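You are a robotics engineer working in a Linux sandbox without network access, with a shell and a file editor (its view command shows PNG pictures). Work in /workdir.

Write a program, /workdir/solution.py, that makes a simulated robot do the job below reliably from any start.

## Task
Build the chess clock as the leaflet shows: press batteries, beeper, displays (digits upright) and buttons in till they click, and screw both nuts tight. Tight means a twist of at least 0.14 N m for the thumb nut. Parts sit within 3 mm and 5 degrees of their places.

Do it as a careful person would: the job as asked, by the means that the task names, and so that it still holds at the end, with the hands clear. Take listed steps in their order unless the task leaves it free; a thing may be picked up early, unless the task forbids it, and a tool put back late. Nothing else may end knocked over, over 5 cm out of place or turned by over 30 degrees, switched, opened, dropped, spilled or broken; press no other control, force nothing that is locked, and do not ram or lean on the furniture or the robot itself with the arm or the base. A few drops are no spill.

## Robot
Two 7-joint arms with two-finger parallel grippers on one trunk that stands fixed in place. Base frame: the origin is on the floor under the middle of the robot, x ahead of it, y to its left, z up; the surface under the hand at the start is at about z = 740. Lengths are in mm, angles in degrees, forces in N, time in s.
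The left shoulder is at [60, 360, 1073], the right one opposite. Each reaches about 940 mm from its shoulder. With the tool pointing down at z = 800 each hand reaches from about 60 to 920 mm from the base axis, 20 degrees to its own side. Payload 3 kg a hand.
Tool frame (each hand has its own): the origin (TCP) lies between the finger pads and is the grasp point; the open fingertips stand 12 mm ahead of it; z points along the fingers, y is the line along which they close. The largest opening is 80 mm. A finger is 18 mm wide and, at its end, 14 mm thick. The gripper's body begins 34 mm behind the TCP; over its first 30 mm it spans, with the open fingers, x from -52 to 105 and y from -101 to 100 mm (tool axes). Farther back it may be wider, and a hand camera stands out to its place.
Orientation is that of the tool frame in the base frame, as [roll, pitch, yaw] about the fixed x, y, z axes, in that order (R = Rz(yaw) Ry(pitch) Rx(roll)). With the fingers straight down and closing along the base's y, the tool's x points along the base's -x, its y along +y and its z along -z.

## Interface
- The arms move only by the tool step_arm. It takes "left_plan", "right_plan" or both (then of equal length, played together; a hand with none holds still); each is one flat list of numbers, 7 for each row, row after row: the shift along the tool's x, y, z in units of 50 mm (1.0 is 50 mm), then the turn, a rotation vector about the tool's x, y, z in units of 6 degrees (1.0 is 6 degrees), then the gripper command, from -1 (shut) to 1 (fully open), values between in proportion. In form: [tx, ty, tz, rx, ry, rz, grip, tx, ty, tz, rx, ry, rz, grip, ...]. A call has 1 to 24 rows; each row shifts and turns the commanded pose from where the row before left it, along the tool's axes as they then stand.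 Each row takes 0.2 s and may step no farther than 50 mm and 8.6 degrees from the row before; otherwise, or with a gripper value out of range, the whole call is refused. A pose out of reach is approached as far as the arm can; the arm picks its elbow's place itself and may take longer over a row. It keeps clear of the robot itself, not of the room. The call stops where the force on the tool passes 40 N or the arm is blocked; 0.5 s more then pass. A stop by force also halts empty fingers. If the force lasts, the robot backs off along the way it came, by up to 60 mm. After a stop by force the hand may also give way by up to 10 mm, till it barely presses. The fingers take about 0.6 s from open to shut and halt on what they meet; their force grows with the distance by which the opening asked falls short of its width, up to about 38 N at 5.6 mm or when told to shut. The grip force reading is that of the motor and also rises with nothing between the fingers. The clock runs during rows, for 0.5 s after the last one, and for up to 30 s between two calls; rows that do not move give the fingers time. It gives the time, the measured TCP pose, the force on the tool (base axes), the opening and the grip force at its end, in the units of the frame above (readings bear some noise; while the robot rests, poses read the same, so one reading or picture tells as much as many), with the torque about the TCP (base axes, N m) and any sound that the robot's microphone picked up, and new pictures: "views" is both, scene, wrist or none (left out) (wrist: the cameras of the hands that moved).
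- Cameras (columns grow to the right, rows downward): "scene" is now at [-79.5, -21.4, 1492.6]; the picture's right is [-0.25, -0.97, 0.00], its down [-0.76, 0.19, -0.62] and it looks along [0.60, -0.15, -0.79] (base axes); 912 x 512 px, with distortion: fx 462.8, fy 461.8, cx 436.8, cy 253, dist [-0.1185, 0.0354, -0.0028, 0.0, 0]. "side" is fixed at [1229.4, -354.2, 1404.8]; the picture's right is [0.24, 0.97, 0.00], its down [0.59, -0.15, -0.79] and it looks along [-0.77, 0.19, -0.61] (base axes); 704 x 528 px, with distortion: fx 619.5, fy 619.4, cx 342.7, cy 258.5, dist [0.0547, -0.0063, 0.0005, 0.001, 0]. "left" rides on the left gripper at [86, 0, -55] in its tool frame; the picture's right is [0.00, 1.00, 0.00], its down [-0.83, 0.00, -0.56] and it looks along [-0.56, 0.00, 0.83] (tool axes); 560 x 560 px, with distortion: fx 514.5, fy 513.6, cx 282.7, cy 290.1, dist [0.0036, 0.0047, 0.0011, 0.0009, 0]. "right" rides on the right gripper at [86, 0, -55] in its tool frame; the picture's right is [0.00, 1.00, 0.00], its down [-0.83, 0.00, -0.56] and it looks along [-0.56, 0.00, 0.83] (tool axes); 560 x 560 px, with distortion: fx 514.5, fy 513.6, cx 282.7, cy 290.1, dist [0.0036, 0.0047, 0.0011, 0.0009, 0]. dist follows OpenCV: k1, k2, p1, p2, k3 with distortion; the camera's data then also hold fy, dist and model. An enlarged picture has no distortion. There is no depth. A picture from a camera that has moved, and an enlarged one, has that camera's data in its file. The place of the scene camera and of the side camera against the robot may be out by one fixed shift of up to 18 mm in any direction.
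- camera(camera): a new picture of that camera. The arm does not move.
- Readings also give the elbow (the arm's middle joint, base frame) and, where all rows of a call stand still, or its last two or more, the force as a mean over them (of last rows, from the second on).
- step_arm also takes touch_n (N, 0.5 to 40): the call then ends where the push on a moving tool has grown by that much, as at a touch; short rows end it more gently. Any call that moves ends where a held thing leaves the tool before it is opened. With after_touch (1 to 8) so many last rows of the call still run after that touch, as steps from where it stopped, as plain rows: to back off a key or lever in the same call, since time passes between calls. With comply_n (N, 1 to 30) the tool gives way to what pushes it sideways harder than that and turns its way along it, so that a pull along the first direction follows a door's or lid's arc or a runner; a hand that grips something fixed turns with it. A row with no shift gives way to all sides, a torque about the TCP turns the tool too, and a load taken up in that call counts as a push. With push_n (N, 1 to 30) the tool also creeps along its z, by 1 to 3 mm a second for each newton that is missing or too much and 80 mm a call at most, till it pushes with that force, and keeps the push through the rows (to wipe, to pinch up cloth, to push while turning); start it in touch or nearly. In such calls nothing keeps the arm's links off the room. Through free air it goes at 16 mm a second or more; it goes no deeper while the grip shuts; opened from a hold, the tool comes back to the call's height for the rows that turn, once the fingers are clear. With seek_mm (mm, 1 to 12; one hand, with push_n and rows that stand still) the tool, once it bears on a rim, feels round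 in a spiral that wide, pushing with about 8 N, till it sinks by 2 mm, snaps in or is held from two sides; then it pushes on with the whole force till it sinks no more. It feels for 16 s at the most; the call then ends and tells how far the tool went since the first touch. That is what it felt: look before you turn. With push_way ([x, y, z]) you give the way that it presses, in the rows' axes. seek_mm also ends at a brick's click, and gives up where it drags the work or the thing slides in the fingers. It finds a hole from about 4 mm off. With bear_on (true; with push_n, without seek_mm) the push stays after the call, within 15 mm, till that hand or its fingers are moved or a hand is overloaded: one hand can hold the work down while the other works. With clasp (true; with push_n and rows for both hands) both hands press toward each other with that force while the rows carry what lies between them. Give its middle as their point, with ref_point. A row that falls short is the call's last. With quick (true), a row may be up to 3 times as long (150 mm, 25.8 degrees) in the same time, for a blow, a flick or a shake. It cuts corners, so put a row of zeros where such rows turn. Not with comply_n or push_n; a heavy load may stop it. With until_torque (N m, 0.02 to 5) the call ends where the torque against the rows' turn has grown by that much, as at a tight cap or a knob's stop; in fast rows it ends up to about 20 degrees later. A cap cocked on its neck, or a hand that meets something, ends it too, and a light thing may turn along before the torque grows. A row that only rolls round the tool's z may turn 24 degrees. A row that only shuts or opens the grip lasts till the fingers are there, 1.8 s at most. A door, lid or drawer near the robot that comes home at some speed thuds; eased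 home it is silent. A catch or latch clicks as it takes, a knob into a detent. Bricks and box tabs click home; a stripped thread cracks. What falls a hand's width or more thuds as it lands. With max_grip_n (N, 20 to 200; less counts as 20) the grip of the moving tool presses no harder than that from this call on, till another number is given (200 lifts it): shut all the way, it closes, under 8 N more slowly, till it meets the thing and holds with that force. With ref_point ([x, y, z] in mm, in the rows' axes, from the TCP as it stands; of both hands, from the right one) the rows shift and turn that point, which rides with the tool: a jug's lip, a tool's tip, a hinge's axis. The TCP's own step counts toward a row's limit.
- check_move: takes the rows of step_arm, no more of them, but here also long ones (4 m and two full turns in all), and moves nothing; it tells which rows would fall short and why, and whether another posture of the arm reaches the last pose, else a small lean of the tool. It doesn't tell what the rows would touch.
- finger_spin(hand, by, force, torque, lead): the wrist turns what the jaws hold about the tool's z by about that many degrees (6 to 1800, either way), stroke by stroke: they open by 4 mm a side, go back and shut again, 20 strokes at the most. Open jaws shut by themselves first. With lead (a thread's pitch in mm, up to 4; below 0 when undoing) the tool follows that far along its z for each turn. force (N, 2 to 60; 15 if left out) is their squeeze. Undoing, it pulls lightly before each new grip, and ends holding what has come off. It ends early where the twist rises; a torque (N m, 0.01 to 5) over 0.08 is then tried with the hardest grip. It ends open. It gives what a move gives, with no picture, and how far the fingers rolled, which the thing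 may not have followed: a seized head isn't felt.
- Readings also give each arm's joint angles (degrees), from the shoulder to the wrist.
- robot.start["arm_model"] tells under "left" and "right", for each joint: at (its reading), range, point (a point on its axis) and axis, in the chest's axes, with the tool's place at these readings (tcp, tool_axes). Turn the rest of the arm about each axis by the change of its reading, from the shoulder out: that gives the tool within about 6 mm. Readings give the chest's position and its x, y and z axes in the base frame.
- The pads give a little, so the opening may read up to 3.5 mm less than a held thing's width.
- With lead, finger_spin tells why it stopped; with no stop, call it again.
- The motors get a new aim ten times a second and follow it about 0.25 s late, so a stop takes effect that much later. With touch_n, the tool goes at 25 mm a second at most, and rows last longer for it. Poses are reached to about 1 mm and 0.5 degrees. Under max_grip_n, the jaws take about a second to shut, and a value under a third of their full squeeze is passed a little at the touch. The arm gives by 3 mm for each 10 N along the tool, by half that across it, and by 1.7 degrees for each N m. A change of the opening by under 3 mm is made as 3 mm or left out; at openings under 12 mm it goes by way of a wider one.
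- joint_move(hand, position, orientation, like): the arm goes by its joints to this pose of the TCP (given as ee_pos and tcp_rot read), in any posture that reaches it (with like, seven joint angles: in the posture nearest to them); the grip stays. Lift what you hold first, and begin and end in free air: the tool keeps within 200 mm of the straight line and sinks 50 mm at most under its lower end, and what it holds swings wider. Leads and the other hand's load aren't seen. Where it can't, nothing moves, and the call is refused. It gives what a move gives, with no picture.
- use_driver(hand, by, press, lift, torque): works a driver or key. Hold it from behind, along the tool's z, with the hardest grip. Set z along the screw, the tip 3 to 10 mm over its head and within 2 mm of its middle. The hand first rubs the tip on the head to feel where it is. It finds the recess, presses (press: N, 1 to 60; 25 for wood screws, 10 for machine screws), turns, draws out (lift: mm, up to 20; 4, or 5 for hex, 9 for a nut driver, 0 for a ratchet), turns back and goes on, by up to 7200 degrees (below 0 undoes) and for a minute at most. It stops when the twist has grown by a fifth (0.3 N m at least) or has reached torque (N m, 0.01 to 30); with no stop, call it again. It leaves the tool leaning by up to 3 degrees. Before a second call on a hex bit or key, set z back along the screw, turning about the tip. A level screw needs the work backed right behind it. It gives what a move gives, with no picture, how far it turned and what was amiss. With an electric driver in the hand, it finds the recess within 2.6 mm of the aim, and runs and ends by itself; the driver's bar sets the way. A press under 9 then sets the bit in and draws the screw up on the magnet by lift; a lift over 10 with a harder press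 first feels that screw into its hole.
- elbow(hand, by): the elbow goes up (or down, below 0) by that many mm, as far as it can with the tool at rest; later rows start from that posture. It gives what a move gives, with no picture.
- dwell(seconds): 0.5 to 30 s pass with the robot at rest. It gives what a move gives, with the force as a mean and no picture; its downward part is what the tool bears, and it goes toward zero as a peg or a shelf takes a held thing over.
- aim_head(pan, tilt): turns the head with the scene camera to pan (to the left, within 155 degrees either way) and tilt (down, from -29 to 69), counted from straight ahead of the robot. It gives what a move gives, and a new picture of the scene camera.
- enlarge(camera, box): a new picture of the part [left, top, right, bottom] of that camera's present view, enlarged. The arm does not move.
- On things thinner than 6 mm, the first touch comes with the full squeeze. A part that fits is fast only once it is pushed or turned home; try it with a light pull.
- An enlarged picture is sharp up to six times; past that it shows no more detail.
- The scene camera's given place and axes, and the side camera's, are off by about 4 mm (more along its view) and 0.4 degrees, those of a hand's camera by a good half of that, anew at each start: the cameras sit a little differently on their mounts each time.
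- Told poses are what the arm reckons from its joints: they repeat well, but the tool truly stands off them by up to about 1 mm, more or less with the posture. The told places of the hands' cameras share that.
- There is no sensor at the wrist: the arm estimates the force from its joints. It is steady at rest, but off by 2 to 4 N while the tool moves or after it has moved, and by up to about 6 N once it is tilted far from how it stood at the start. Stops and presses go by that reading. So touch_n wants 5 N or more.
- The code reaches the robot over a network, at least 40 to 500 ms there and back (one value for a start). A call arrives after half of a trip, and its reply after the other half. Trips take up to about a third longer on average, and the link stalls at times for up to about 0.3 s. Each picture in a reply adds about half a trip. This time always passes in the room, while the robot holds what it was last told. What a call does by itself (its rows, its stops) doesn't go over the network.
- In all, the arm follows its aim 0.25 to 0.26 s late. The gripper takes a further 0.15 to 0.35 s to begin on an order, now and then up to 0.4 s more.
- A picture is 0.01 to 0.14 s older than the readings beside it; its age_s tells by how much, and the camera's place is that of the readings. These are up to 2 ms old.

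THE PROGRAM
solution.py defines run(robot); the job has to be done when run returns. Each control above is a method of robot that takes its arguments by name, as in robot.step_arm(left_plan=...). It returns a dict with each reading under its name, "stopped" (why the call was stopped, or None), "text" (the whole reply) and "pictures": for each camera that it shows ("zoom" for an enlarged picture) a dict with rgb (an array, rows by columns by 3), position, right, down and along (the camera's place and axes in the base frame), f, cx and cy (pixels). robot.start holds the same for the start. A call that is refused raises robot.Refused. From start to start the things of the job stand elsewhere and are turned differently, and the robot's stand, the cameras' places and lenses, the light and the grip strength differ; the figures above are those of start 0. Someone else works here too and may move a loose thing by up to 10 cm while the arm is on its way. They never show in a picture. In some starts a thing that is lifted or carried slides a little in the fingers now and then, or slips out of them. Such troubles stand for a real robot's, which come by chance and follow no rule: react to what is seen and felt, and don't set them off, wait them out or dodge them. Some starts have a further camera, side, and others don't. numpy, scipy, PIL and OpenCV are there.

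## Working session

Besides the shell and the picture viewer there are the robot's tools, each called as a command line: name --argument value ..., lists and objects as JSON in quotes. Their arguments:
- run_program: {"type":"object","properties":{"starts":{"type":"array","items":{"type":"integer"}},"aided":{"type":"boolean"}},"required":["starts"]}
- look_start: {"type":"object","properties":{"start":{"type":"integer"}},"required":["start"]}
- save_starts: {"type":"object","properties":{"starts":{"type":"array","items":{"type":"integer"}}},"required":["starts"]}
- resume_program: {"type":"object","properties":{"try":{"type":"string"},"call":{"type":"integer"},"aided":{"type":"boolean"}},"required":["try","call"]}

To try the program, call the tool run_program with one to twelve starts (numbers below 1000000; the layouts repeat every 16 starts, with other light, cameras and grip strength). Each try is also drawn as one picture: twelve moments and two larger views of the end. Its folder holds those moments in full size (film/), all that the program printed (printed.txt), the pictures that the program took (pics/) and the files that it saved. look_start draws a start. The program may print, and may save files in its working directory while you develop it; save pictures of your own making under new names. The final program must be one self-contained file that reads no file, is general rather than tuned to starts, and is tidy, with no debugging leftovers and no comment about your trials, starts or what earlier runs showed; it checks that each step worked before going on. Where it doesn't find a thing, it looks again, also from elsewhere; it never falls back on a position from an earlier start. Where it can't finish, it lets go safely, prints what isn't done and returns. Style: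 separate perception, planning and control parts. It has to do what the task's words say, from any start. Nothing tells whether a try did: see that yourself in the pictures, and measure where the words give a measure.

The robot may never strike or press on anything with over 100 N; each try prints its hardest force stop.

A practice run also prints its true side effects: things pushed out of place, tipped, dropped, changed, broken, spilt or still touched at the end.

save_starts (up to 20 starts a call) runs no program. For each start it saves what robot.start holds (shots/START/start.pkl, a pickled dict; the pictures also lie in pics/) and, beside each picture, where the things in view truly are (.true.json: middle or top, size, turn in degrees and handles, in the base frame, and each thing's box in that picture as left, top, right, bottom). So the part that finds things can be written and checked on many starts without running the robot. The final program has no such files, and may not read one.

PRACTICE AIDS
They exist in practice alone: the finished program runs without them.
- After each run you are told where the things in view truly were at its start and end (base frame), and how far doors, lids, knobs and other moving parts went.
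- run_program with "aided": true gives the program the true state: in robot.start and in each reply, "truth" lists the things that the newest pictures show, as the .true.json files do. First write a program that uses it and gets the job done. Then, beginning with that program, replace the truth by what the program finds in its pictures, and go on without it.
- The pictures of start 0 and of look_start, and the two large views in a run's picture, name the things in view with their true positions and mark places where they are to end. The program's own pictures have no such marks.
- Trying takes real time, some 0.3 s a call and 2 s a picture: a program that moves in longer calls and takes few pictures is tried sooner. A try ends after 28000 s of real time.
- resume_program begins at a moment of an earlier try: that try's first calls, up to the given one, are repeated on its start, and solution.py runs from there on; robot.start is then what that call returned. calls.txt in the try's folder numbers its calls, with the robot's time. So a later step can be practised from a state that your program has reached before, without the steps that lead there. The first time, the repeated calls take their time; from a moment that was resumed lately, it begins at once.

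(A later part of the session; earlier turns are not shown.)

```bash
cd /workdir && cat src/20_shape.py src/28_palette.py src/32_search.py
```

```text
# ======================================================================================
# Shapes: the edges, the bulk and the colours of every part, each in its own frame
# ======================================================================================


class Shape:
    """Sampled edges to match against pictures, and coloured boxes and upright rods as bulk."""

    def __init__(self, colour, spacing):
        self.colour, self.spacing = colour, spacing
        self.points, self.tangents = np.zeros((0, 3)), np.zeros((0, 3))
        self.fillets = np.zeros((0, 3))     # from each point to the axis of its edge's rounding
        self.curve_of = np.zeros(0, int)
        self.flanks = []                    # x, y, (radius, z), (radius, z)
        self.boxes = np.zeros((0, 2, 3))    # lowest and highest corner
        self.rods = np.zeros((0, 5))        # x, y, radius, lowest z, highest z
        self.box_colours, self.rod_colours = [], []
        self.marks = []                     # a dark and a light point, to tell its ends apart

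    def _curve(self, points, tangents, fillets=0.0):
        number = self.curve_of.max(initial=-1) + 1
        self.points = np.vstack([self.points, points])
        self.tangents = np.vstack([self.tangents, tangents])
        self.fillets = np.vstack([self.fillets, np.zeros_like(points) + fillets])
        self.curve_of = np.r_[self.curve_of, np.full(len(points), number)]

    def _shares(self, length):
        count = max(2, int(round(length / self.spacing)))
        return (np.arange(count) + 1.0) / (count + 1)

    def line(self, a, b, fillet=0.0):
        a, b = np.array(a, float), np.array(b, float)
        shares = self._shares(np.linalg.norm(b - a))
        self._curve(a + shares[:, None] * (b - a), np.tile(unit(b - a), (len(shares), 1)), fillet)

    def rect(self, x, y, length, width, z, corner=0.0, radius=0.0):
        """A level rectangle; its edges are rounded as a top's, or with a radius below zero as a bottom's."""
        dx, dy = length / 2, width / 2
        for side in (-1, 1):
            inward = -side * abs(radius)
            self.line([x - dx + corner, y + side * dy, z], [x + dx - corner, y + side * dy, z], [0, inward, -radius])
            self.line([x + side * dx, y - dy + corner, z], [x + side * dx, y + dy - corner, z], [inward, 0, -radius])

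    def ring(self, x, y, radius, z):
        count = max(12, int(2 * np.pi * radius / self.spacing))
        angles = np.arange(count) * 2 * np.pi / count
        cos, sin, zero = np.cos(angles), np.sin(angles), np.zeros(count)
        self._curve(np.c_[x + radius * cos, y + radius * sin, zero + z], np.c_[-sin, cos, zero])

    def uprights(self, x, y, length, width, low, high, radius=0.0):
        for sx, sy in itertools.product((-1, 1), repeat=2):
            place = [x + sx * length / 2, y + sy * width / 2]
            self.line([*place, low], [*place, high], [-sx * radius, -sy * radius, 0])

    def box(self, x, y, length, width, low, high, colour=None):
        corners = [[x - length / 2, y - width / 2, low], [x + length / 2, y + width / 2, high]]
        self.boxes = np.concatenate([self.boxes, [corners]])
        self.box_colours.append(colour or self.colour)

    def rod(self, x, y, radius, low, high, colour=None):
        self.rods = np.vstack([self.rods, [x, y, radius, low, high]])
        self.rod_colours.append(colour or self.colour)

    def block(self, x, y, length, width, low, high, colour=None, radius=0.0):
        """A box with its top and upright edges, rounded to that radius."""
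        self.box(x, y, length, width, low, high, colour)
        self.rect(x, y, length, width, high, radius=radius)
        self.uprights(x, y, length, width, low, high, radius)

    def patch(self, x, y, length, width, z, colour):
        """A rectangle of another colour on a top face."""
        self.box(x, y, length, width, z - 0.05, z + 0.05, colour)
        self.rect(x, y, length, width, z)

    def spot(self, x, y, radius, z, colour):
        """A circle of another colour, or the mouth of a hole, on a top or bottom face."""
        self.rod(x, y, radius, z - 0.05, z + 0.05, colour)
        self.ring(x, y, radius, z)

    def lathe(self, x, y, profile, rims, colour=None):
        """A solid of revolution from (radius, z) corners, z rising; rims are those that show."""
        for index in rims:
            self.ring(x, y, *profile[index])
        for (r0, z0), (r1, z1) in zip(profile, profile[1:]):
            if z1 > z0:
                self.rod(x, y, min(r0, r1), z0, z1, colour)
            if z1 - z0 > 1.5:
                self.flanks.append((x, y, (r0, z0), (r1, z1)))

    def include(self, other, pose):
        """Adds another shape at a pose that is square to this one's axes, or nearly so."""
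        for number in np.unique(other.curve_of):
            own = other.curve_of == number
            self._curve(pose(other.points[own]), other.tangents[own] @ pose.R.T, other.fillets[own] @ pose.R.T)
        boxes = list(zip(other.boxes, other.box_colours))
        for (x, y, radius, low, high), colour in zip(other.rods, other.rod_colours):
            if pose.tilt < 10:
                self.rod(*pose([x, y, 0])[:2], radius, low + pose.p[2], high + pose.p[2], colour)
            else:
                boxes.append((np.array([[x, y, low], [x, y, high]]) + np.outer([-0.8, 0.8], [radius, radius, 0]), colour))
        for corners, colour in boxes:
            middle, size = pose(corners.mean(0)), np.abs(pose.R.round()) @ (corners[1] - corners[0])
            self.box(*middle[:2], *size[:2], middle[2] - size[2] / 2, middle[2] + size[2] / 2, colour)
        if pose.tilt < 10:
            self.flanks += [(*pose([x, y, 0])[:2], (r0, z0 + pose.p[2]), (r1, z1 + pose.p[2]))
                            for x, y, (r0, z0), (r1, z1) in other.flanks]

    def probes(self):
        """Points on the edges and corners, for measuring gaps."""
        corners = [list(itertools.product(*box.T)) for box in self.boxes]
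        rims = [[x, y, z] + radius * level(angle) for x, y, radius, *heights in self.rods
                for z in heights for angle in range(0, 360, 45)]
        return np.vstack([self.points[::2], *corners, *rims])

    def bounds(self):
        """The lowest and highest corner of a box round the whole shape."""
        x, y, radius, low, high = self.rods.T
        corners = np.vstack([*self.boxes, np.c_[x - radius, y - radius, low],
                             np.c_[x + radius, y + radius, high]])
        return corners.min(0), corners.max(0)

    @property
    def corners(self):
        return np.array(list(itertools.product(*zip(*self.bounds))))

    def edges(self, eye):
        """Points and tangents of all edges and of the flanks' outlines, and how far rounding shifts each."""
        across = unit(np.cross(self.tangents, self.points - eye))
        facing = (across * self.fillets).sum(1, keepdims=True)
        radius = np.linalg.norm(self.fillets, axis=1, keepdims=True) / np.sqrt(2)
        shifts = np.where(np.abs(facing) > radius, self.fillets - np.sign(facing) * radius * across, 0.3 * self.fillets)
        points, tangents = [self.points], [self.tangents]
        for x, y, (r0, z0), (r1, z1) in self.flanks:
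            sight = eye - [x, y, z0]
            cosine = (r0 + (r1 - r0) / (z1 - z0) * sight[2]) / max(np.hypot(sight[0], sight[1]), 1e-6)
            shares = self._shares(z1 - z0)[:, None]
            for side in (-1, 1) if abs(cosine) < 0.9 else ():
                out = level(heading(sight) + side * np.degrees(np.arccos(cosine)))
                a, b = [x, y, z0] + r0 * out, [x, y, z1] + r1 * out
                points.append(a + shares * (b - a))
                tangents.append(np.tile(unit(b - a), (len(shares), 1)))
        points = np.vstack(points)
        return points, np.vstack(tangents), np.pad(shifts, ((0, len(points) - len(shifts)), (0, 0)))

    def entries(self, eye, rays, skin=0.0):
        """For each ray and each solid, less its skin, how far along the ray it begins."""
        rays = np.where(np.abs(rays) < 1e-9, 1e-9, rays)
        low, high = self.boxes[:, 0] + skin - eye, self.boxes[:, 1] - skin - eye
        enter, leave = 0.0, np.where((low < high).all(1), np.inf, -np.inf)
        for axis in range(3):
            near, far = low[:, axis] / rays[:, axis, None], high[:, axis] / rays[:, axis, None]
            enter, leave = np.maximum(enter, np.minimum(near, far)), np.minimum(leave, np.maximum(near, far))
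        boxes = np.where(enter < leave, enter, np.inf)
        start = eye[:2] - self.rods[:, :2]
        a = (rays[:, :2] ** 2).sum(1)[:, None]
        b = rays[:, :2] @ start.T
        square = b * b - a * ((start ** 2).sum(1) - (self.rods[:, 2] - skin) ** 2)
        root = np.sqrt(np.maximum(square, 0))
        low, high = self.rods[:, 3] + skin - eye[2], self.rods[:, 4] - skin - eye[2]
        near, far = low / rays[:, 2:], high / rays[:, 2:]
        enter = np.maximum(np.maximum((-b - root) / a, np.minimum(near, far)), 0)
        leave = np.minimum((-b + root) / a, np.maximum(near, far))
        return np.hstack([boxes, np.where((enter < leave) & (low < high), enter, np.inf)])

    def hides(self, eye, points, skin=0.12):
        """Which points lie behind the bulk as seen from eye."""
        return (self.entries(eye, points - eye, skin) < 1).any(1)

    def colours_along(self, eye, rays):
        """The name of the colour that each ray meets; an empty one where it passes by."""
        entries = self.entries(eye, rays)
        names = np.array(self.box_colours + self.rod_colours)
        return np.where(np.isfinite(entries).any(1), names[entries.argmin(1)], "")

    def distance(self, points):
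        """How far each point is from the bulk; below zero inside it."""
        middle, half = self.boxes.mean(1), (self.boxes[:, 1] - self.boxes[:, 0]) / 2
        beyond = np.abs(points[:, None] - middle) - half
        boxes = np.linalg.norm(np.maximum(beyond, 0), axis=2) + np.minimum(beyond.max(2), 0)
        radial = np.linalg.norm(points[:, None, :2] - self.rods[:, :2], axis=2) - self.rods[:, 2]
        axial = np.maximum(self.rods[:, 3] - points[:, 2:], points[:, 2:] - self.rods[:, 4])
        rods = np.hypot(np.maximum(radial, 0), np.maximum(axial, 0)) + np.minimum(np.maximum(radial, axial), 0)
        return np.hstack([boxes, rods]).min(1)


# ======================================================================================
# Perception: colours, pictures, and the finding and fitting of shapes in them
# ======================================================================================

# Shades of each colour, as tints (see below) relative to the table's: weight, middle, spread.
SHADES = [
    ("table", 0.77, (0.004, -0.002, -0.04), (0.019, 0.016, 0.21)),
    ("table", 0.23, (0.009, -0.009, -0.35), (0.024, 0.018, 0.36)),
    ("wood", 0.44, (0.342, -0.456, 0.09), (0.020, 0.027, 0.18)),
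    ("wood", 0.39, (0.311, -0.396, 0.08), (0.018, 0.029, 0.27)),
    ("wood", 0.17, (0.360, -0.489, -0.72), (0.040, 0.074, 0.44)),
    ("red", 0.28, (0.643, -0.110, -0.41), (0.166, 0.020, 0.29)),
    ("red", 0.40, (1.053, -0.092, -0.64), (0.107, 0.020, 0.21)),
    ("red", 0.33, (1.107, -0.038, -1.49), (0.379, 0.058, 0.39)),
    ("green", 0.20, (-0.224, -0.383, -0.25), (0.122, 0.078, 0.28)),
    ("green", 0.35, (-0.656, -0.614, -0.71), (0.102, 0.048, 0.19)),
    ("green", 0.44, (-0.904, -0.694, -0.89), (0.053, 0.026, 0.18)),
    ("glass", 0.46, (0.109, -0.259, 0.27), (0.016, 0.029, 0.18)),
    ("glass", 0.54, (0.098, -0.279, 0.12), (0.016, 0.018, 0.23)),
    ("black", 0.45, (0.167, -0.111, -0.90), (0.028, 0.024, 0.30)),
    ("black", 0.21, (0.262, -0.268, -1.37), (0.127, 0.118, 0.37)),
    ("black", 0.33, (0.016, -0.002, -1.57), (0.048, 0.037, 0.30)),
    ("orange", 0.38, (0.555, -0.871, -0.16), (0.037, 0.191, 0.29)),
    ("orange", 0.62, (0.623, -1.532, -0.56), (0.023, 0.243, 0.29)),
    ("brass", 0.49, (0.415, -1.109, -0.35), (0.024, 0.100, 0.31)),
    ("brass", 0.27, (0.240, -0.904, -0.87), (0.034, 0.162, 0.19)),
    ("brass", 0.24, (0.449, -1.316, -1.03), (0.059, 0.120, 0.30)),
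    ("brass", 0.10, (0.200, -0.700, 0.60), (0.040, 0.200, 0.25)),
    ("cream", 0.47, (0.209, -0.257, 0.38), (0.015, 0.020, 0.22)),
    ("cream", 0.36, (0.210, -0.266, 0.22), (0.017, 0.021, 0.25)),
    ("cream", 0.18, (0.165, -0.214, -0.39), (0.053, 0.063, 0.27)),
    ("white", 0.65, (0.181, -0.162, 0.45), (0.016, 0.016, 0.22)),
    ("white", 0.17, (0.206, -0.183, -0.21), (0.078, 0.061, 0.27)),
    ("white", 0.18, (0.297, -0.340, -0.37), (0.019, 0.030, 0.17)),
]
COLOURS = list(dict.fromkeys(name for name, *_ in SHADES))


def tints(rgb):
    """Red against green, blue against green, and brightness, all as logarithms."""
    log = np.log(np.asarray(rgb, np.float32) + 6)
    return np.stack([log[..., 0] - log[..., 1], log[..., 2] - log[..., 1], log.mean(-1)], -1)


class Palette:
    """Tells colours apart for one camera, whose cast it takes from the blue table."""

    MIDDLES = np.array([middle for _, _, middle, _ in SHADES], np.float32)
    SPREADS = np.array([spread for *_, spread in SHADES], np.float32)
    MEMBERS = np.array([[weight * (name == colour) for colour in COLOURS] for name, weight, *_ in SHADES], np.float32)

    def __init__(self, rgb):
        pixels = tints(cv2.blur(rgb, (5, 5))[::3, ::3]).reshape(-1, 3)
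        pixels = pixels[pixels[:, 2] > np.percentile(pixels[:, 2], 90) - 0.9]
        blueness = pixels[:, 1] - pixels[:, 0]
        self.cast = np.median(pixels[np.abs(blueness - np.percentile(blueness, 90)) < 0.03], axis=0)
        for _ in range(3):
            near = np.linalg.norm(pixels[:, :2] - self.cast[:2], axis=1) < 0.05
            self.cast = np.median(pixels[near], axis=0)

    def shares(self, rgb):
        """For each pixel, how likely each of COLOURS is."""
        tint = (tints(rgb) - self.cast).reshape(-1, 3)
        sharp = self.SPREADS ** -2
        square = tint ** 2 @ sharp.T - 2 * tint @ (self.MIDDLES * sharp).T + (self.MIDDLES ** 2 * sharp).sum(1)
        density = (1 + square / 7) ** -5 / self.SPREADS.prod(1) @ self.MEMBERS
        return (density / (density.sum(1, keepdims=True) + 0.3)).reshape(*np.shape(rgb)[:-1], -1)


def colour_weights(names, own):
    """Turns colour names into weights on COLOURS; the ground round a part is 'not its own'."""
    weights = (np.asarray(names)[..., None] == np.array(COLOURS)).astype(np.float32)
    weights[np.isin(names, ("", "other")), COLOURS.index(own)] = -1
    return weights


class Sighting:
    """A pose of a kind of thing, and how well a view bears it out (1 is perfect)."""

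    def __init__(self, kind, pose, score):
        self.kind, self.pose, self.score = kind, pose, score

    @property
    def centre(self):
        return self.pose(self.kind.middle)


class Stencil:
    """The colours that a shape gives a coarse grid of pixels, with a rim of ground round it."""

    CELLS = 40

    def __init__(self, view, kind, pose):
        centre = pose(kind.middle)
        self.step = view.scale(centre) * kind.span / self.CELLS
        self.origin = view.project(centre)
        corners = (view.project(pose(kind.shape.corners)) - self.origin) / self.step
        self.low = np.floor(corners.min(0).clip(-self.CELLS)).astype(int) - 3
        self.cells = pixel_grid(self.low, corners.max(0).clip(None, self.CELLS) + 4, 1)
        self.pixels = self.origin + self.step * self.cells
        names = view.expected_colours(kind.shape, pose, self.pixels)
        near = cv2.dilate((names != "").astype(np.uint8), np.ones((5, 5), np.uint8)) > 0
        self.weights = colour_weights(names, kind.shape.colour) * near[..., None]
        groups = [(names == name) & near for name in np.unique(names) if name != "any"]
        whole = sum(np.sqrt(group.sum()) for group in groups if (self.weights[group] > 0).any())
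        for group in groups:
            own = (self.weights[group] > 0).any()
            self.weights[group] /= np.sqrt(group.sum()) * whole if own else 1.6 * max(group.sum(), 20)


def visible_colours(view, pixels, depth):
    """Colour shares at the pixels, and which of the pixels show things at that depth at all."""
    points = view.camera.p + depth * view.rays(pixels.reshape(-1, 2))
    free = view.contains(pixels) & ~view.hidden(points).reshape(pixels.shape[:-1])
    return view.colours(pixels), free


def colour_support(view, kind, pose):
    """How well the colours in the picture agree with the shape at that pose."""
    stencil = Stencil(view, kind, pose)
    shares, free = visible_colours(view, stencil.pixels, view.depth(pose(kind.middle)))
    seen = np.maximum(stencil.weights[free], 0).sum()
    return float((stencil.weights * shares)[free].sum() / max(seen, 0.4))


def mark_support(view, shape, pose):
    """From -1 to 1: whether the shape's dark marks are there, if the view can show them."""
    contrasts = []
    for pair in shape.marks:
        pair = np.array(pair, float)
        if view.shows(pose(pair)).all() and not shape.hides(pose.inverse()(view.camera.p), pair, 0).any():
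            dark, light = tints(sample(view.smooth, view.project(pose(pair))[None]))[0, :, 2]
            contrasts.append(np.clip((light - dark) / 0.2 - 1, -1, 1))
    return float(np.mean(contrasts)) if contrasts else 0.0


def judge(view, kind, pose):
    score = (colour_support(view, kind, pose) + edge_support([view], kind.shape, pose)) / 2
    return Sighting(kind, pose, score + 0.1 * mark_support(view, kind.shape, pose))


def rest_poses(kind, rest, yaws):
    if kind.round and rest.tilt % 180 < 1:
        yaws = [0]
    return [flat_pose([0, 0, 0], yaw) @ rest for yaw in yaws]


def stencil_matches(view, kind, pixel, floor, reach, poses):
    """For each resting pose, its best place within reach (mm) of a pixel, with its score."""
    matches, seen = [], {}
    for pose in poses:
        middle = pose(kind.middle)
        level_z = floor + middle[2]
        centre = view.at_height(pixel, level_z)
        stencil = Stencil(view, kind, pose.shifted(centre - middle))
        shift = int(reach * Stencil.CELLS / kind.span) + 1
        edge = Stencil.CELLS + 5 + shift
        if round(level_z) not in seen:
            pixels = pixel + stencil.step * pixel_grid([-edge] * 2, [edge + 1] * 2, 1)
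            shares, free = visible_colours(view, pixels, view.depth(centre))
            seen[round(level_z)] = np.where(free[..., None], shares, np.float32(0.3))
        left, top = stencil.low + edge - shift
        rows, columns = np.array(stencil.weights.shape[:2]) + 2 * shift
        window = seen[round(level_z)][top:top + rows, left:left + columns]
        scores = sum(cv2.matchTemplate(np.ascontiguousarray(window[..., index]),
                                       np.ascontiguousarray(stencil.weights[..., index]), cv2.TM_CCORR)
                     for index in np.flatnonzero(stencil.weights.any((0, 1))))
        _, score, _, cell = cv2.minMaxLoc(scores)
        found = view.at_height(pixel + stencil.step * (np.array(cell) - shift), level_z)
        matches.append((score, pose.shifted(found - middle)))
    return matches


ASKEW = 12.0                                # the tilt of a thing that has come to lie on others


def resting_spread(kind, sway):
    return [10, 10, 0.4 + sway * kind.span / 200, sway, sway, 15]


def stages_for(kind):
    """Matching stages that begin with a reach to suit the kind's size."""
    wide = [(True, kind.span * share) for share in (0.06, 0.04) if kind.span * share > 6]
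    return wide + [stage for stage in ROUGH_STAGES if stage[1] < kind.span / 7] + FINE_STAGES[:3]


def settled(view, kind, pose):
    """The sighting that a rough pose leads to; askew only if it will not do as it rests."""
    sighting = judge(view, kind, fit([view], kind.shape, pose, resting_spread(kind, kind.sway), stages_for(kind)))
    if 0.2 < sighting.score < 0.62 and kind in PARTS:
        askew = judge(view, kind, fit([view], kind.shape, pose, resting_spread(kind, ASKEW), stages_for(kind)))
        askew.score -= 0.05
        return max(sighting, askew, key=lambda rival: rival.score)
    return sighting


def best_near(view, kind, pixel, floor, reach, yaws=range(0, 360, 12)):
    """The best sighting of a kind within reach (mm) of a pixel, resting on that floor."""
    rivals = []
    for rest in kind.rests:
        matches = stencil_matches(view, kind, pixel, floor, reach, rest_poses(kind, rest, yaws))
        score, pose = max(matches, key=lambda match: match[0])
        rivals.append((score, pose, rest))
        turned = [match for match in matches if abs(wrap(turn_of(match[1].R @ pose.R.T)[2])) > 150]
        if turned and kind is not BATTERY and kind is not ROCKER:
            rivals.append((*max(turned, key=lambda match: match[0]), rest))
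    bar = max(0.2, max(rival[0] for rival in rivals) - 0.2)
    sightings = []
    for score, pose, rest in rivals:
        if score >= bar:
            sightings.append(settled(view, kind, pose))
            sightings[-1].score -= 0.0 if rest is kind.rests[0] else 0.03
    return max(sightings, key=lambda sighting: sighting.score, default=None)


class ColourMap:
    """A view's colours at a coarse pitch, with what is already accounted for struck out."""

    def __init__(self, view, pitch):
        self.view = view
        self.step = pitch * view.scale(view.at_height(view.size / 2, TABLE_Z))
        self.pixels = pixel_grid([0, 0], view.size, self.step)
        self.shares = view.colours(self.pixels)
        self.open = np.ones(self.pixels.shape[:2], bool)

    def strike(self, shape, pose, grounds=(), margin=2):
        """Strikes out a thing, but for those of its colours on which another thing would show."""
        corners = self.view.project(pose(shape.corners))
        inside = np.ones_like(self.open)
        if self.view.depth(pose(shape.corners)).min() > 1:
            inside = ((self.pixels >= corners.min(0)) & (self.pixels <= corners.max(0))).all(-1)
        covered = np.zeros(self.open.shape, np.uint8)
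        covered[inside] = ~np.isin(self.view.expected_colours(shape, pose, self.pixels[inside]), ("", *grounds))
        self.open &= cv2.dilate(covered, np.ones((2 * margin + 1,) * 2, np.uint8)) == 0

    def blobs(self, colours, least, solid=False):
        """Middle pixel and size (mm) of each patch of these colours with at least that area (mm2)."""
        share = sum(self.shares[..., COLOURS.index(colour)] for colour in colours)
        mask = ((cv2.blur(share, (3, 3)) > 0.45) & self.open).astype(np.uint8)
        if solid:
            mask = cv2.morphologyEx(mask, cv2.MORPH_OPEN, np.ones((7, 7), np.uint8))
        _, _, stats, middles = cv2.connectedComponentsWithStats(mask)
        found = []
        for (*_, width, height, area), middle in zip(stats[1:], middles[1:]):
            pixel = middle * self.step
            pitch = self.step / self.view.scale(self.view.at_height(pixel, TABLE_Z))
            if area * pitch ** 2 >= least:
                found.append((pixel, max(width, height) * pitch))
        return found
```

```bash
cd /workdir && cat src/36_world.py
```

```text
class Thing:
    """Something on the table; doubt is how far (mm) its pose may be out."""

    def __init__(self, kind, pose, doubt=2.0):
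        self.kind, self.pose, self.doubt = kind, pose, doubt

    @property
    def centre(self):
        return self.pose(self.kind.middle)

    @property
    def outline(self):
        return self.pose(self.kind.shape.corners)

    @property
    def screen(self):
        return self.kind.shape, self.pose

    def distance(self, points):
        return self.kind.shape.distance(self.pose.inverse()(np.atleast_2d(points)))

    def heights(self, points):
        """How far over the table its top is at each point's place; zero beside it."""
        inverse, down = self.pose.inverse(), -self.pose.R[2:]
        drops = [self.kind.shape.entries(inverse([x, y, TABLE_Z + 100]), down).min() for x, y, _ in points]
        return np.maximum(100 - np.array(drops), 0)


class World:
    """What is known of the table: its outline, the things on it and how far the clock is built."""

    LEAST_SCORE = 0.5

    def __init__(self, hands):
        self.hands = hands
        self.outline = None
        self.things = []
        self.clock = Thing(CASE, None)      # its kind grows with each part that goes in
        self.seated = {}                    # slot: the part's pose in the case's frame
        self.mishaps = []                   # the picks that have failed

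    def of_kind(self, *kinds):
        return [thing for thing in self.things if thing.kind in kinds]

    def others(self, *skipped):
        return [thing for thing in self.things if thing not in skipped]

    def unseen(self, kind):
        """How many things of a kind are neither known on the table, nor held, nor in the clock."""
        held = {hand.load.thing for hand in self.hands if hand.load}
        return kind.count - sum(known.kind is kind for known in [*self.things, *held, *self.seated])

    def mishaps_at(self, thing):
        return [pick for pick in self.mishaps
                if pick.thing.kind is thing.kind and np.linalg.norm(pick.thing.centre - thing.centre) < 10]

    def parts_within(self, pose, margin):
        """The loose parts that reach into the case's outline at that pose, widened by the margin."""
        def intrudes(thing):
            points = pose.inverse()(thing.pose(thing.kind.shape.probes))
            return (np.abs(points[:, :2]) < CASE.shape.bounds[1][:2] + margin).all(1).any()

        return list(filter(intrudes, self.of_kind(*PARTS)))

    def assembly(self, slots, shape):
        """The shape with the parts of these slots added, in the case's frame."""
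        for slot in slots:
            shape.include(slot.kind.shape, self.seated[slot])
        return shape

    def seat(self, slot, pose):
        """Takes a part into the clock's shape, or with no pose out of it again."""
        self.seated[slot] = pose
        if pose is None:
            del self.seated[slot]
        self.clock.kind = Kind("clock", self.assembly(self.seated, case_shape())) if self.seated else CASE

    def floors(self, view, pixel, skipped=None):
        """The heights of the table, trays and large parts on which a thing at this pixel may lie."""
        levels = np.arange(0.0, 60.0, 4.0)
        points = np.array([view.at_height(pixel, TABLE_Z + height + 10) for height in levels])
        trays, parts = np.zeros((2, len(levels)))
        for thing in self.others(skipped):
            if thing.kind in TRAYS:
                trays = np.maximum(trays, np.minimum(thing.heights(points), TRAY_HEIGHT))
            elif thing.kind.large and thing.kind is not LEAFLET:
                parts = np.maximum(parts, thing.heights(points))
        raised = parts[(parts > 0) & (np.abs(parts - levels) < 4)]
        return TABLE_Z + np.unique(np.r_[trays[:4], raised].round())

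    def find_table(self, view):
        colours = ColourMap(view, 3.0)
        blue = (colours.shares[..., COLOURS.index("table")] > 0.5).astype(np.uint8)
        _, labels, stats, _ = cv2.connectedComponentsWithStats(
            cv2.morphologyEx(blue, cv2.MORPH_OPEN, np.ones((3, 3), np.uint8)))
        points = view.at_height(colours.pixels[labels == 1 + stats[1:, 4].argmax()], TABLE_Z)
        self.outline = cv2.convexHull(points[:, :2].astype(np.float32))[:, 0]

    def table_map(self, view, pitch, known=()):
        """A colour map of the table alone, without the view's screens and the known things."""
        colours = ColourMap(view, pitch)
        points = view.at_height(colours.pixels, TABLE_Z + 5)
        for a, b in zip(self.outline, np.roll(self.outline, -1, axis=0)):
            colours.open &= (points[..., :2] - a) @ [a[1] - b[1], b[0] - a[0]] >= 0
        for shape, pose in view.screens:
            colours.strike(shape, pose, margin=5)
        for thing in known:
            strike_thing(colours, thing)
        return colours

    def find_leaflet(self, view):
        blobs = self.table_map(view, 3.0).blobs(["white"], 12000)
        sightings = [best_near(view, LEAFLET, pixel, TABLE_Z, 220, range(-132, -47, 6)) for pixel, _ in blobs]
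        return best_of(sightings, 1, 0.4)

    def find(self, colours, kind):
        """Adds the unseen things of a kind that show in what the colour map leaves open."""
        sightings, view = [], colours.view
        least_area = 0.06 * kind.span ** 2 / (1 + 2 * (kind is ROCKER))
        for pixel, size in colours.blobs([kind.shape.colour], least_area) if self.unseen(kind) > 0 else ():
            reach = max(0.3 * kind.span, min(size / 2, kind.span) - 0.2 * kind.span)
            sightings += [best_near(view, kind, pixel, floor, reach) for floor in self.floors(view, pixel)]
        for found in best_of(sightings, self.unseen(kind), self.LEAST_SCORE - 0.1 * kind.large):
            thing = self.clock if kind is self.clock.kind else Thing(kind, found.pose)
            thing.pose, thing.doubt = found.pose, 2.0
            self.things.append(thing)
            strike_thing(colours, thing)

    def survey(self, wide, close):
        """Finds everything anew in a wide and a close picture of the whole table."""
        self.find_table(wide)
        self.things = [Thing(LEAFLET, found.pose, 8.0) for found in self.find_leaflet(wide)]
        colours = self.table_map(close, 1.3, self.things)
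        for kind in [*TRAYS, self.clock.kind]:
            self.find(colours, kind)
        if self.clock.pose and self.unseen(self.clock.kind) > 0:
            self.things.append(self.clock)  # hidden for now, as under a part that fell on it
        for kind in PARTS:
            self.find(colours, kind)

    def discover(self, view):
        """Adds the things that have been unseen so far and show in this view."""
        kinds = [kind for kind in (self.clock.kind, *PARTS) if self.unseen(kind) > 0]
        colours = self.table_map(view, 1.3, self.things) if kinds else None
        for kind in kinds:
            self.find(colours, kind)

    def sight(self, view, thing, reach):
        """The thing's best sighting near where it is believed to be, if that is good enough."""
        pixel = view.project(thing.centre)
        rivals = [settled(view, thing.kind, thing.pose)]
        if reach:
            rivals += [best_near(view, thing.kind, pixel, floor, reach) for floor in self.floors(view, pixel, thing)]
        return next(iter(best_of(rivals, 1, self.LEAST_SCORE - 0.1)), None)

    def measured(self, views, thing):
        """A thing's pose from several views: flat on its floor, unless they speak against it."""
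        kind, shape = thing.kind, thing.kind.shape
        rough = fit(views, shape, thing.pose, [8, 8, 8, ASKEW, ASKEW, 10], stages_for(kind))
        free = best_refined(views, shape, [thing.pose, rough], [2, 2, 2, 1 + kind.sway, 1 + kind.sway, 3])
        free = right_way_round(views, kind, free)
        flat = refine(views, shape, grounded(kind, free), [1.5, 1.5, 0.4, 0.05, 0.05, 2])
        return flat if edge_support(views, shape, flat) > 0.93 * edge_support(views, shape, free) else free

    def tracked(self, views):
        """The clock's pose, which may have been pushed or turned a little since it was last seen."""
        kind, pose, spread = self.clock.kind, self.clock.pose, [2, 2, 0.4, 0.05, 0.05, 2]
        rough = fit(views, kind.shape, pose, resting_spread(kind, kind.sway), stages_for(kind))
        pose = best_refined(views, kind.shape, [grounded(CASE, pose), grounded(CASE, rough)], spread)
        if edge_support(views, kind.shape, pose) < 0.45:
            found = best_near(views[0], kind, views[0].project(self.clock.centre), TABLE_Z, 50)
            if found:
                return best_refined(views, kind.shape, [pose, grounded(CASE, found.pose)], spread)
        return pose

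    def sits(self, views, slot):
        """Whether the part that counts as seated is in its place, or in its guides just over it."""
        shape, place = slot.kind.shape, self.clock.pose @ self.seated[slot]
        rest = self.assembly([other for other in self.seated if other is not slot], case_shape())
        views = [view.screened([(rest, self.clock.pose)]) for view in views]
        guesses = [place.lifted(share * slot.catch) for share in (0, 0.5, 1)]
        pose = best_refined(views, shape, guesses, [1, 1, 1.5, 1.5, 1.5, 1])
        offset = pose.offset_from(place)
        return (edge_support(views, shape, pose) > 0.3 and np.linalg.norm(offset[:2]) < 2.2 and offset[2] < slot.catch
                and (slot.kind.round or np.linalg.norm(offset[3:]) < 3))

    def guided_frame(self, views, base):
        """The case's frame, shifted by as much as the part of that kind sits off its place."""
        if base is CASE:
            return self.clock.pose
        guides = self.assembly([slot for slot in self.seated if base in (slot.kind, slot.base)], Shape("red", 2.0))
        views = [view.screened([(CASE.shape, self.clock.pose)]) for view in views]
        return refine(views, guides, self.clock.pose, [0.6, 0.6, 0.3, 0.1, 0.1, 0.4])


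def grounded(kind, pose):
    """The nearest pose in which a thing lies flat on the table or on a tray."""
    rest = min(kind.rests, key=lambda rest: abs(rest.tilt - pose.tilt) + abs(rest.p[2] + TABLE_Z - pose.p[2]) / 10)
    floor = TABLE_Z + TRAY_HEIGHT * (pose.p[2] - rest.p[2] > TABLE_Z + TRAY_HEIGHT / 2)
    axis = 2 if 1 < rest.tilt < 179 else 0
    return flat_pose([*pose.p[:2], floor], heading(pose.R[:, axis]) - heading(rest.R[:, axis])) @ rest


def best_refined(views, shape, guesses, spread):
    poses = [refine(views, shape, guess, spread) for guess in guesses]
    return max(poses, key=lambda pose: edge_support(views, shape, pose))


def right_way_round(views, kind, pose):
    """Of a pose and its twin, the one that the thing's marks speak for."""
    def evidence(pose):
        if kind is BUTTON:
            return groove_depth(views, pose)
        return np.mean([mark_support(view, kind.shape, pose) for view in views])

    if kind.twin is None:
        return pose
    return max((refine(views, kind.shape, rival, [1, 1, 1, 1, 1, 2]) for rival in (pose, pose @ kind.twin)), key=evidence)


def groove_depth(views, pose):
    """How much darker than its surroundings the line is where a button's groove should be."""
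    depths = []
    for view in views:
        facing = heading(pose.inverse()(view.camera.p))
        band = [[6.5 * level(facing + angle) + (GROOVE_Z + z) * Z_AXIS for angle in range(-40, 41, 8)]
                for z in np.arange(-2.5, 2.55, 0.1)]
        profile = tints(sample(view.smooth, view.project(pose(band))))[..., 2].mean(1)
        depths.append(((profile[:-12] + profile[12:]) / 2 - profile[6:-6]).max())
    return float(np.mean(depths))


def held_pose(view, shape, gripped):
    """A thing's pose in the fingers, from a view in the tool frame, and whether it has slid there."""
    firm = refine([view], shape, gripped, [0.8, 0.4, 0.4, 0.3, 0.8, 0.3])
    slid = best_refined([view], shape, [gripped.lifted(sag) for sag in (-4, 0, 4)], [2.5, 0.4, 2.5, 0.3, 5, 0.3])
    if edge_support([view], shape, slid) > 1.15 * edge_support([view], shape, firm) + 0.03:
        return slid, True
    return firm, False


def strike_thing(colours, thing):
    if thing.kind is LEAFLET:
        colours.strike(*thing.screen, margin=6)
    else:
        colours.strike(*thing.screen, ("wood", "red", "green") if thing.kind.large else ())


def best_of(sightings, count, least):
    """The best so many of the sightings that are good enough and lie apart."""
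    kept = []
    for sighting in sorted(filter(None, sightings), key=lambda sighting: -sighting.score):
        apart = all(np.linalg.norm(sighting.centre - other.centre) > 11 for other in kept)
        if sighting.score >= least and apart:
            kept.append(sighting)
    return kept[:count]
```

```bash
cd /workdir && cat src/52_grasps.py src/54_planner.py
```

```text
class Grasp:
    """The tool's pose in a part's frame, the part's width between the pads, and a cost."""

    def __init__(self, pose, width, cost=0.0):
        self.pose, self.width, self.cost = pose, width, cost


def pinches(site, inward, across, width, depths, cost=0.0):
    """Grasps that close along across, with the fingertips at each depth inward of the site."""
    grasps = []
    for (rank, depth), lean, sign in itertools.product(enumerate(depths), (0, -12, 12, -24, 24), (1, -1)):
        axes = np.c_[np.cross(sign * across, inward), sign * across, inward] @ turn([0, lean, 0])
        reach = (depth - 9 * abs(np.sin(np.radians(lean)))) / np.cos(np.radians(lean))
        if reach > 2:
            pose = Pose(site, axes).advanced(reach - FINGERTIP)
            grasps.append(Grasp(pose, width, cost + 1.5 * rank + abs(lean) / 6))
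    return grasps


def from_above(x, y, z, across, width, depths, cost=0.0):
    return pinches([x, y, z], -Z_AXIS, across, width, depths, cost)


def from_end(z, inward, width, depths):
    """Along a round part's axis."""
    return [grasp for angle in range(0, 180, 15)
            for grasp in pinches([0, 0, z], inward * Z_AXIS, level(angle), width, depths)]


def from_side(z, width, depths, cost=0.0):
    """On the flanks of a round part that lies with its x down."""
    return pinches([0, 0, z], X_AXIS, Y_AXIS, width, depths, cost)


def by_ends(z, length, depths):
    """On the two ends of a round part that lies with its x down."""
    return [grasp for y in (0, -4, 4)
            for grasp in pinches([0, y, z], X_AXIS, Z_AXIS, length, depths, 2 + abs(y) / 2)]


def rocker_grasps():
    """Beside the axle; best with the axle on the camera's side of the fingers."""
    grasps = [grasp for x in (-20, 20) for grasp in from_above(x, 0, 5, Y_AXIS, 10, [7])]
    return [Grasp(grasp.pose, grasp.width, grasp.cost + 8 * (grasp.pose.inverse().p[0] < 0)) for grasp in grasps]


def plunger_grasps():
    return from_end(37, -1, 22, [11]) + from_end(0, 1, 8, [14]) + from_side(12, 8, [4, 2.5])


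GRASPS = {
    CASE: [*from_above(0, -48.5, 26, Y_AXIS, 3, [13]),
           *(grasp for side in (-1, 1) for grasp in from_above(side * 35, 48.5, 26, Y_AXIS, 3, [13], 4)),
           *(grasp for side in (-1, 1) for grasp in from_above(side * 83.5, 30, 26, X_AXIS, 3, [13], 8))],
    BEEPER: from_end(15, -1, 16, [9.5, 7.5]) + from_end(0, 1, 16, [6]) + from_side(-2.5, 16, [6]),
    BATTERY: [*(grasp for z in (0, -10, 10) for grasp in from_side(z, 14.5, [4, 5.5, 2.5], abs(z) / 3)),
              *by_ends(0, 50, [5.5, 3])],
    BOARD: from_above(0, 12, 14, X_AXIS, 16, [8]) + from_above(0, 12, 14, Y_AXIS, 24, [9], 0.5),
    DISPLAY: [*(grasp for x in (0, -12, 12) for grasp in from_above(x, 0, 14, Y_AXIS, 24, [6.2, 10], abs(x) / 3)),
              *from_above(0, 0, 14, X_AXIS, 58, [10, 7])],
    BUTTON: [*from_end(22, -1, 13, [7.3]), *from_end(0, 1, 13, [10]), *from_side(2.5, 13, [5, 3]),
             *from_side(11, 13, [5, 3], 1), *by_ends(11, 22, [5.5, 3])],
    ROCKER: rocker_grasps(),
    COVER: [*(grasp for x in (0, -25, 25) for grasp in from_above(x, 34, 28, Y_AXIS, 24, [11], abs(x) / 10)),
            *from_above(0, -2, 15, X_AXIS, 23.6, [11], 2)],
    NUT: [*from_end(14, -1, 19.8, [7.5, 5]), *from_end(0, 1, 19.8, [7.5]), *from_side(-1.5, 19.8, [6]),
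          *from_side(9, 19.8, [6], 1), *by_ends(7, 14, [6])],
    WHITE_PLUNGER: plunger_grasps(),
    BLACK_PLUNGER: plunger_grasps(),
}


def rolled(kind, pose, down, ahead):
    """The same pose of a round part, with its x down where it lies and ahead where it stands."""
    if not kind.round:
        return pose
    towards = down if abs(pose.R[:, 2] @ down) < 0.7 else ahead
    return Pose(pose.p, pose.R @ turn([0, 0, heading(towards @ pose.R)]))


class Load:
    """A thing between the pads, with its pose in the tool frame as it was gripped and as last seen."""

    def __init__(self, thing, pose, width):
        self.thing, self.kind, self.width = thing, thing.kind, width
        self.gripped = self.pose = rolled(thing.kind, pose, Z_AXIS, X_AXIS)

    def tool_for(self, pose):
        """The tool's pose that puts the thing at that pose."""
        return pose @ self.pose.inverse()


FAR_APART = 12.0


def gap_between(one, other):
    """The distance between two (shape, pose) pairs, up to FAR_APART; below zero where they overlap."""
    gap = FAR_APART
    for (shape, pose), (solid, solid_pose) in ((one, other), (other, one)):
        points = (solid_pose.inverse() @ pose)(shape.probes)
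        low, high = solid.bounds
        points = points[((points > low - gap) & (points < high + gap)).all(1)]
        if len(points):
            gap = min(gap, solid.distance(points).min())
    return gap


def crowding(gap):
    return np.inf if gap < 0.4 else max(12 / (gap + 0.6) - 1, 0)


def viewing_pose(arm, point, yaw, lean, distance):
    """The tool pose that puts the point in the middle of the hand camera's picture."""
    axes = tool_axes(yaw, lean)
    return Pose(np.asarray(point, float) - axes @ arm.mount([0, 0, distance]), axes)


class Choice:
    """An option of the planner, with its cost."""

    def __init__(self, cost, **details):
        self.cost = cost
        vars(self).update(details)


def cheapest(choices):
    return min((choice for choice in choices if choice and choice.cost < np.inf),
               key=lambda choice: choice.cost, default=None)


class Planner:
    """Chooses grasps and poses by clearance and reach; it holds for the world as it now is."""

    DETOUR = 20.0                           # the cost of having to set a part down on the way

    def __init__(self, world, arms, lenient=False):
        self.world, self.arms, self.lenient = world, arms, lenient
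        self.placements = {}

    def other(self, arm):
        return next(other for other in self.arms if other is not arm)

    def nearest_arm(self, point):
        return min(self.arms, key=lambda arm: np.linalg.norm(point - arm.kinematics.shoulder))

    def slots_in_reach(self):
        places = self.world.clock.pose([slot.pose.p for slot in SLOTS])
        return all(np.linalg.norm((place - self.nearest_arm(place).kinematics.shoulder)[:2]) < 765 for place in places)

    def crowding_of(self, body, skipped=()):
        """The cost of a (shape, pose) pair's nearness to the table and to what lies on it."""
        shape, pose = body
        points = pose(shape.probes)
        if points[:, 2].min() < TABLE_Z + 0.6:
            return np.inf
        cost, low, high = 0.0, points.min(0) - 30, points.max(0) + 30
        for thing in self.world.others(*skipped):
            outline = thing.outline
            if (outline.max(0) > low).all() and (outline.min(0) < high).all():
                doubt = 0.0 if self.lenient and thing.kind is not LEAFLET else thing.doubt
                gap = gap_between(body, (thing.kind.shape, thing.pose.lifted(-doubt)))
                cost += crowding(gap if gap == FAR_APART else gap - doubt)
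        return min(cost, 60.0) if self.lenient else cost

    def reach(self, arm, tool):
        """The cost of an arm's posture, and of its being far over on the other arm's side."""
        return arm.kinematics.effort(tool) + max(-arm.side * tool.p[1] - 150, 0) / 20

    def stance(self, arm, tool, opening, skipped=()):
        """The cost of having the hand at that pose."""
        cost = self.crowding_of((hand_shape(opening), tool), skipped)
        return cost + self.reach(arm, tool) if cost < np.inf else cost

    def repetition(self, arm, thing, tool):
        """The cost of trying what has failed before."""
        return sum(5 + 3 * (pick.arm is arm) + 6 * (np.linalg.norm(tool.offset_from(pick.tool)) < 20)
                   for pick in self.world.mishaps_at(thing))

    def placement(self, arm, load, slot):
        """The best pose in the case's frame in which the arm can put its load into the slot."""
        key = arm.name, slot.name, tuple(np.round(np.r_[load.pose.p, load.pose.R.ravel()], 2) + 0.0)
        if key not in self.placements:
            clock, options = self.world.clock, []
            for pose in slot.variants:
                tool = load.tool_for(pose)
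                if angle_between(tool.R[:, 2], -Z_AXIS) < (4 if slot.kind is NUT else 30):
                    cost = crowding(gap_between((hand_shape(load.width + 3), tool), (clock.kind.shape, Pose())))
                    if cost < np.inf:
                        cost += self.stance(arm, clock.pose @ tool, load.width + 3, [clock, load.thing])
                    options.append(Choice(cost, pose=pose))
            self.placements[key] = cheapest(options)
        return self.placements[key]

    def taking(self, load):
        """The grasp by which the other hand can take a round part from its upper end."""
        axis, options = load.pose.R[:, 2], []
        if not load.kind.round or load.kind is BATTERY or axis[0] > 0.3 or axis[2] < -0.3:
            return None
        for grasp in GRASPS[load.kind]:
            tool = load.pose @ grasp.pose
            if grasp.pose.R[2, 2] < -0.999 and tool.R[1, 1] < -0.99:
                gap = gap_between((hand_shape(load.width), Pose()), (hand_shape(grasp.width), tool))
                options.append(Choice(grasp.cost + crowding(gap - 0.8), grasp=grasp, tool=tool))
        return cheapest(options)

    def meeting(self, giver):
        """Where the giver is to hold out its load."""
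        taking = self.taking(giver.load)
        lean = -angle_between(taking.tool.R[:, 2], Z_AXIS) / 2
        options = []
        for x, height in itertools.product((560, 500, 620), (130, 170)):
            tool = Pose([x, 0, TABLE_Z + height], tool_axes(-90 * giver.side, lean))
            options.append(Choice(height / 40 + self.stance(giver, tool, 30)
                                  + self.stance(self.other(giver), tool @ taking.tool, 30)
                                  + self.stance(self.other(giver), (tool @ taking.tool).advanced(-80), 30), tool=tool))
        return cheapest(options)

    def onward(self, arm, load, slot):
        """The cost of getting a load from the hand into the slot."""
        direct = self.placement(arm, load, slot)
        if direct:
            return min(direct.cost, self.DETOUR)
        taking = self.taking(load)
        if taking:
            taken = Load(load.thing, taking.grasp.pose.inverse(), taking.grasp.width)
            placement = self.placement(self.other(arm), taken, slot)
            return min(taking.cost + (placement.cost if placement else np.inf), self.DETOUR)
        return self.DETOUR + 5

    def pick(self, thing, slot=None, arms=None):
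        """The best arm, grasp and opening for a thing that is bound for the slot, if for any."""
        best = None
        pose = rolled(thing.kind, thing.pose, -Z_AXIS, X_AXIS)
        for grasp in sorted(GRASPS[thing.kind], key=lambda grasp: grasp.cost):
            if best and grasp.cost + 2 > best.cost:
                break
            tool = pose @ grasp.pose
            if angle_between(tool.R[:, 2], -Z_AXIS) > 36:
                continue
            opened = cheapest(Choice(extra + self.crowding_of((hand_shape(grasp.width + spare), tool), [thing]),
                                     opening=grasp.width + spare) for spare, extra in ((8, 0), (4.5, 2)))
            for arm in (arms or self.arms) if opened else ():
                cost = grasp.cost + opened.cost + self.reach(arm, tool) + self.repetition(arm, thing, tool)
                if cost < (best.cost if best else np.inf):
                    load = Load(thing, grasp.pose.inverse(), grasp.width)
                    cost += self.onward(arm, load, slot) if slot else 0
                    best = cheapest([best, Choice(cost, thing=thing, arm=arm, grasp=grasp, tool=tool, opening=opened.opening)])
        return best

    def upright_at(self, point, opening, yaw, arms=None):
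        """The handiest arm and pose, with the fingers down and square to the yaw, at a point."""
        poses = [Pose(point, tool_axes(yaw + quarter)) for quarter in range(0, 360, 90)]
        return cheapest(Choice(self.stance(arm, pose, opening) + np.linalg.norm(pose.offset_from(arm.aim)) / 60,
                               arm=arm, pose=pose) for arm in arms or self.arms for pose in poses)

    def vantage(self, point):
        """An arm and a pose from which its camera looks as steeply as may be down at a point."""
        options = []
        for arm, yaw, lean in itertools.product(self.arms, (0, -90, 90), (34, 20, 5)):
            pose = viewing_pose(arm, point, heading(point - arm.kinematics.shoulder) + yaw, lean, 320)
            options.append(Choice(self.stance(arm, pose, 80) - lean / 4, arm=arm, pose=pose))
        return cheapest(options)

    def way_out(self, arm, thing):
        """The shift that takes a thing best away from its neighbours and towards the arm."""
        def cost(shift):
            return sum(self.crowding_of((thing.kind.shape, thing.pose.shifted(share * shift).lifted(3)), [thing])
                       for share in (0.3, 1)) + np.linalg.norm(thing.centre + shift - arm.kinematics.shoulder) / 20

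        return min((25 * level(angle) for angle in range(0, 360, 30)), key=cost)

    def overhead(self, arm, pose):
        """The pose, raised over all that lies about and drawn back from the leaflet."""
        points = pose(hand_shape(80).probes)
        if arm.load:
            points = np.vstack([points, (pose @ arm.load.pose)(arm.load.kind.shape.corners)])
        skyline = max((thing.outline[:, 2].max() for thing in self.world.things if thing.kind is not LEAFLET),
                      default=TABLE_Z + 150)
        pose = pose.lifted(max(max(skyline, TABLE_Z + 50) + 20 - points[:, 2].min(), 0))
        for leaflet in self.world.of_kind(LEAFLET):
            normal = leaflet.pose.R[:, 2]
            ahead = (pose.p - leaflet.pose.p) @ normal
            pose = pose.shifted(unit(normal * [1, 1, 0]) * max(125 - ahead, 0) / np.linalg.norm(normal[:2]))
        return pose

    def route(self, arm, goal, joints):
        """Poses that lead over everything to the goal, turning the way that the joints allow."""
        start, end = self.overhead(arm, arm.aim), self.overhead(arm, goal)
        count = int(np.abs(joints - arm.joints).max() / 30) + 1
        between = [Pose(start.towards(end, share).p, arm.kinematics.chain(arm.joints + (joints - arm.joints) * share)[2].R)
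                   for share in np.arange(1, count) / count]
        return [arm.aim.lifted(start.p[2] - arm.aim.p[2]), start, *(self.overhead(arm, pose) for pose in between),
                end, goal.lifted(end.p[2] - goal.p[2]), goal]

    def lookout(self, arm, tool, backs):
        """A free pose at one of these distances back from the tool's; near the trunk it leans in from farther out."""
        across = level(heading(tool.p - arm.kinematics.shoulder) + 90)
        poses = (Pose(tool.p, turn(lean * across) @ tool.R).advanced(-back) for lean in (0, 12, 24) for back in backs)
        return next((pose for pose in poses if self.stance(arm, pose, 40) < 25), None)

    def both_sides(self, arm, pose):
        """Free poses to either side of this one, for pictures that give depth."""
        sides = [pose.shifted(pose.R[:, 1] * shift) for shift in (50, -50)]
        return [side if self.stance(arm, side, 80) < 25 else pose for side in sides]

    def clock_lookout(self, arm, tool, point):
        """A pose near the tool's from which the camera sees much of the clock past the load."""
        clock, options = self.world.clock, []
        points = clock.pose(clock.kind.shape.points[::3])
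        weights = np.exp(-np.linalg.norm(points - point, axis=1) / 80)
        for back, x, y in itertools.product((90, 130), (0, -45, -90), (0, -60, 60)):
            pose = (tool @ Pose([x, y, 0])).lifted(back)
            seen = weights @ arm.preview(pose).shows(points) / weights.sum()
            options.append(Choice(np.linalg.norm(pose.p - tool.p) / 60 - 10 * seen, pose=pose))
        for option in sorted(options, key=lambda option: option.cost):
            if self.stance(arm, option.pose, 40) < 25:
                return option.pose
        return None


class FloorPlan:
    """The table from above, as a grid, for finding room on it."""

    PITCH, ORIGIN, SIZE = 5.0, np.array([300.0, -750.0]), (130, 300)
    ELBOW_ROOM = 30                         # to be kept free of parts round the case

    def __init__(self, world, arms):
        self.world = world
        self.places = self.ORIGIN + self.PITCH * np.stack(np.indices(self.SIZE), -1)
        self.shoulders = {arm.name: arm.kinematics.shoulder[:2] for arm in arms}

    def covered(self, outlines):
        mask = np.zeros(self.SIZE, np.uint8)
        for outline in outlines:
            cells = np.round((outline[:, :2] - self.ORIGIN) / self.PITCH).astype(np.int32)
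            cv2.fillConvexPoly(mask, cv2.convexHull(np.ascontiguousarray(cells[:, ::-1])), 1)
        return mask

    def room(self, outlines, footprint):
        """For each place, the gap that a footprint there leaves to the outlines and the table's edge."""
        free = self.covered([self.world.outline]) & (1 - self.covered(outlines))
        distance = cv2.distanceTransform(free, cv2.DIST_L2, 5) * self.PITCH
        kernel = self.covered([footprint[:, :2] + self.ORIGIN + 22 * self.PITCH])[:45, :45]
        kernel[22, 22] = 1
        return cv2.erode(distance, kernel)

    def stretch(self, names, points):
        """For each place, how far points that go with it lie beyond the easy reach of these arms."""
        spans = [np.linalg.norm(self.places + point[:2] - self.shoulders[name], axis=-1)
                 for name in names for point in points]
        return np.max([np.maximum(span - 745, 400 - span) for span in spans], axis=0).clip(0)

    def best_places(self, costs, poses, count):
        """The cheapest few poses, given a map of costs for each pose about the origin."""
        costs = np.array(costs)[:, ::2, ::2]
        order = np.unravel_index(np.argsort(costs, axis=None)[:count], costs.shape)
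        return [poses[index].shifted([*self.places[2 * row, 2 * column], TABLE_Z])
                for index, row, column in zip(*order) if costs[index, row, column] < np.inf]

    def spots(self, arm, thing, rest, kept_free=()):
        """Good poses in which the arm might set a thing down, the best first."""
        outlines = [other.outline for other in self.world.others(thing)] + list(kept_free)
        poses, costs = [], []
        for yaw in range(0, 360, 30):
            poses.append(flat_pose([0, 0, 0], yaw) @ rest)
            room = self.room(outlines, poses[-1](thing.kind.shape.corners))
            costs.append(np.where(room < 10, np.inf, np.maximum(40 - room, 0)) + abs(wrap(yaw - 90, 180)) / 20
                         + self.stretch([arm.name], np.zeros((1, 3))) + self.stretch(self.shoulders, np.zeros((1, 3))) / 30
                         + np.linalg.norm(self.places - thing.pose.p[:2], axis=-1) / 100)
        return self.best_places(costs, poses, 400)

    def site(self):
        """Where the case had best stand: within reach of both arms, with little to clear away."""
        clock = self.world.clock
        small = [thing for thing in self.world.of_kind(*PARTS) if thing.kind.span < 100]
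        fixed = [thing.outline for thing in self.world.others(clock, *small)]
        poses, costs = [], []
        for change in range(-90, 91, 15):
            poses.append(flat_pose([0, 0, 0], clock.pose.yaw + change))
            footprint = poses[-1](CASE.shape.corners)
            room = self.room(fixed, footprint)
            cost = np.where(room < 10, np.inf, np.maximum(20 - room, 0)) + abs(change) / 15
            cost += self.stretch(self.shoulders, poses[-1]([slot.pose.p for slot in SLOTS]))
            cost += np.linalg.norm(self.places - clock.pose.p[:2], axis=-1) / 50
            costs.append(cost + sum(8 * (self.room([thing.outline], footprint) < self.ELBOW_ROOM) for thing in small))
        return self.best_places(costs, poses, 1)
```

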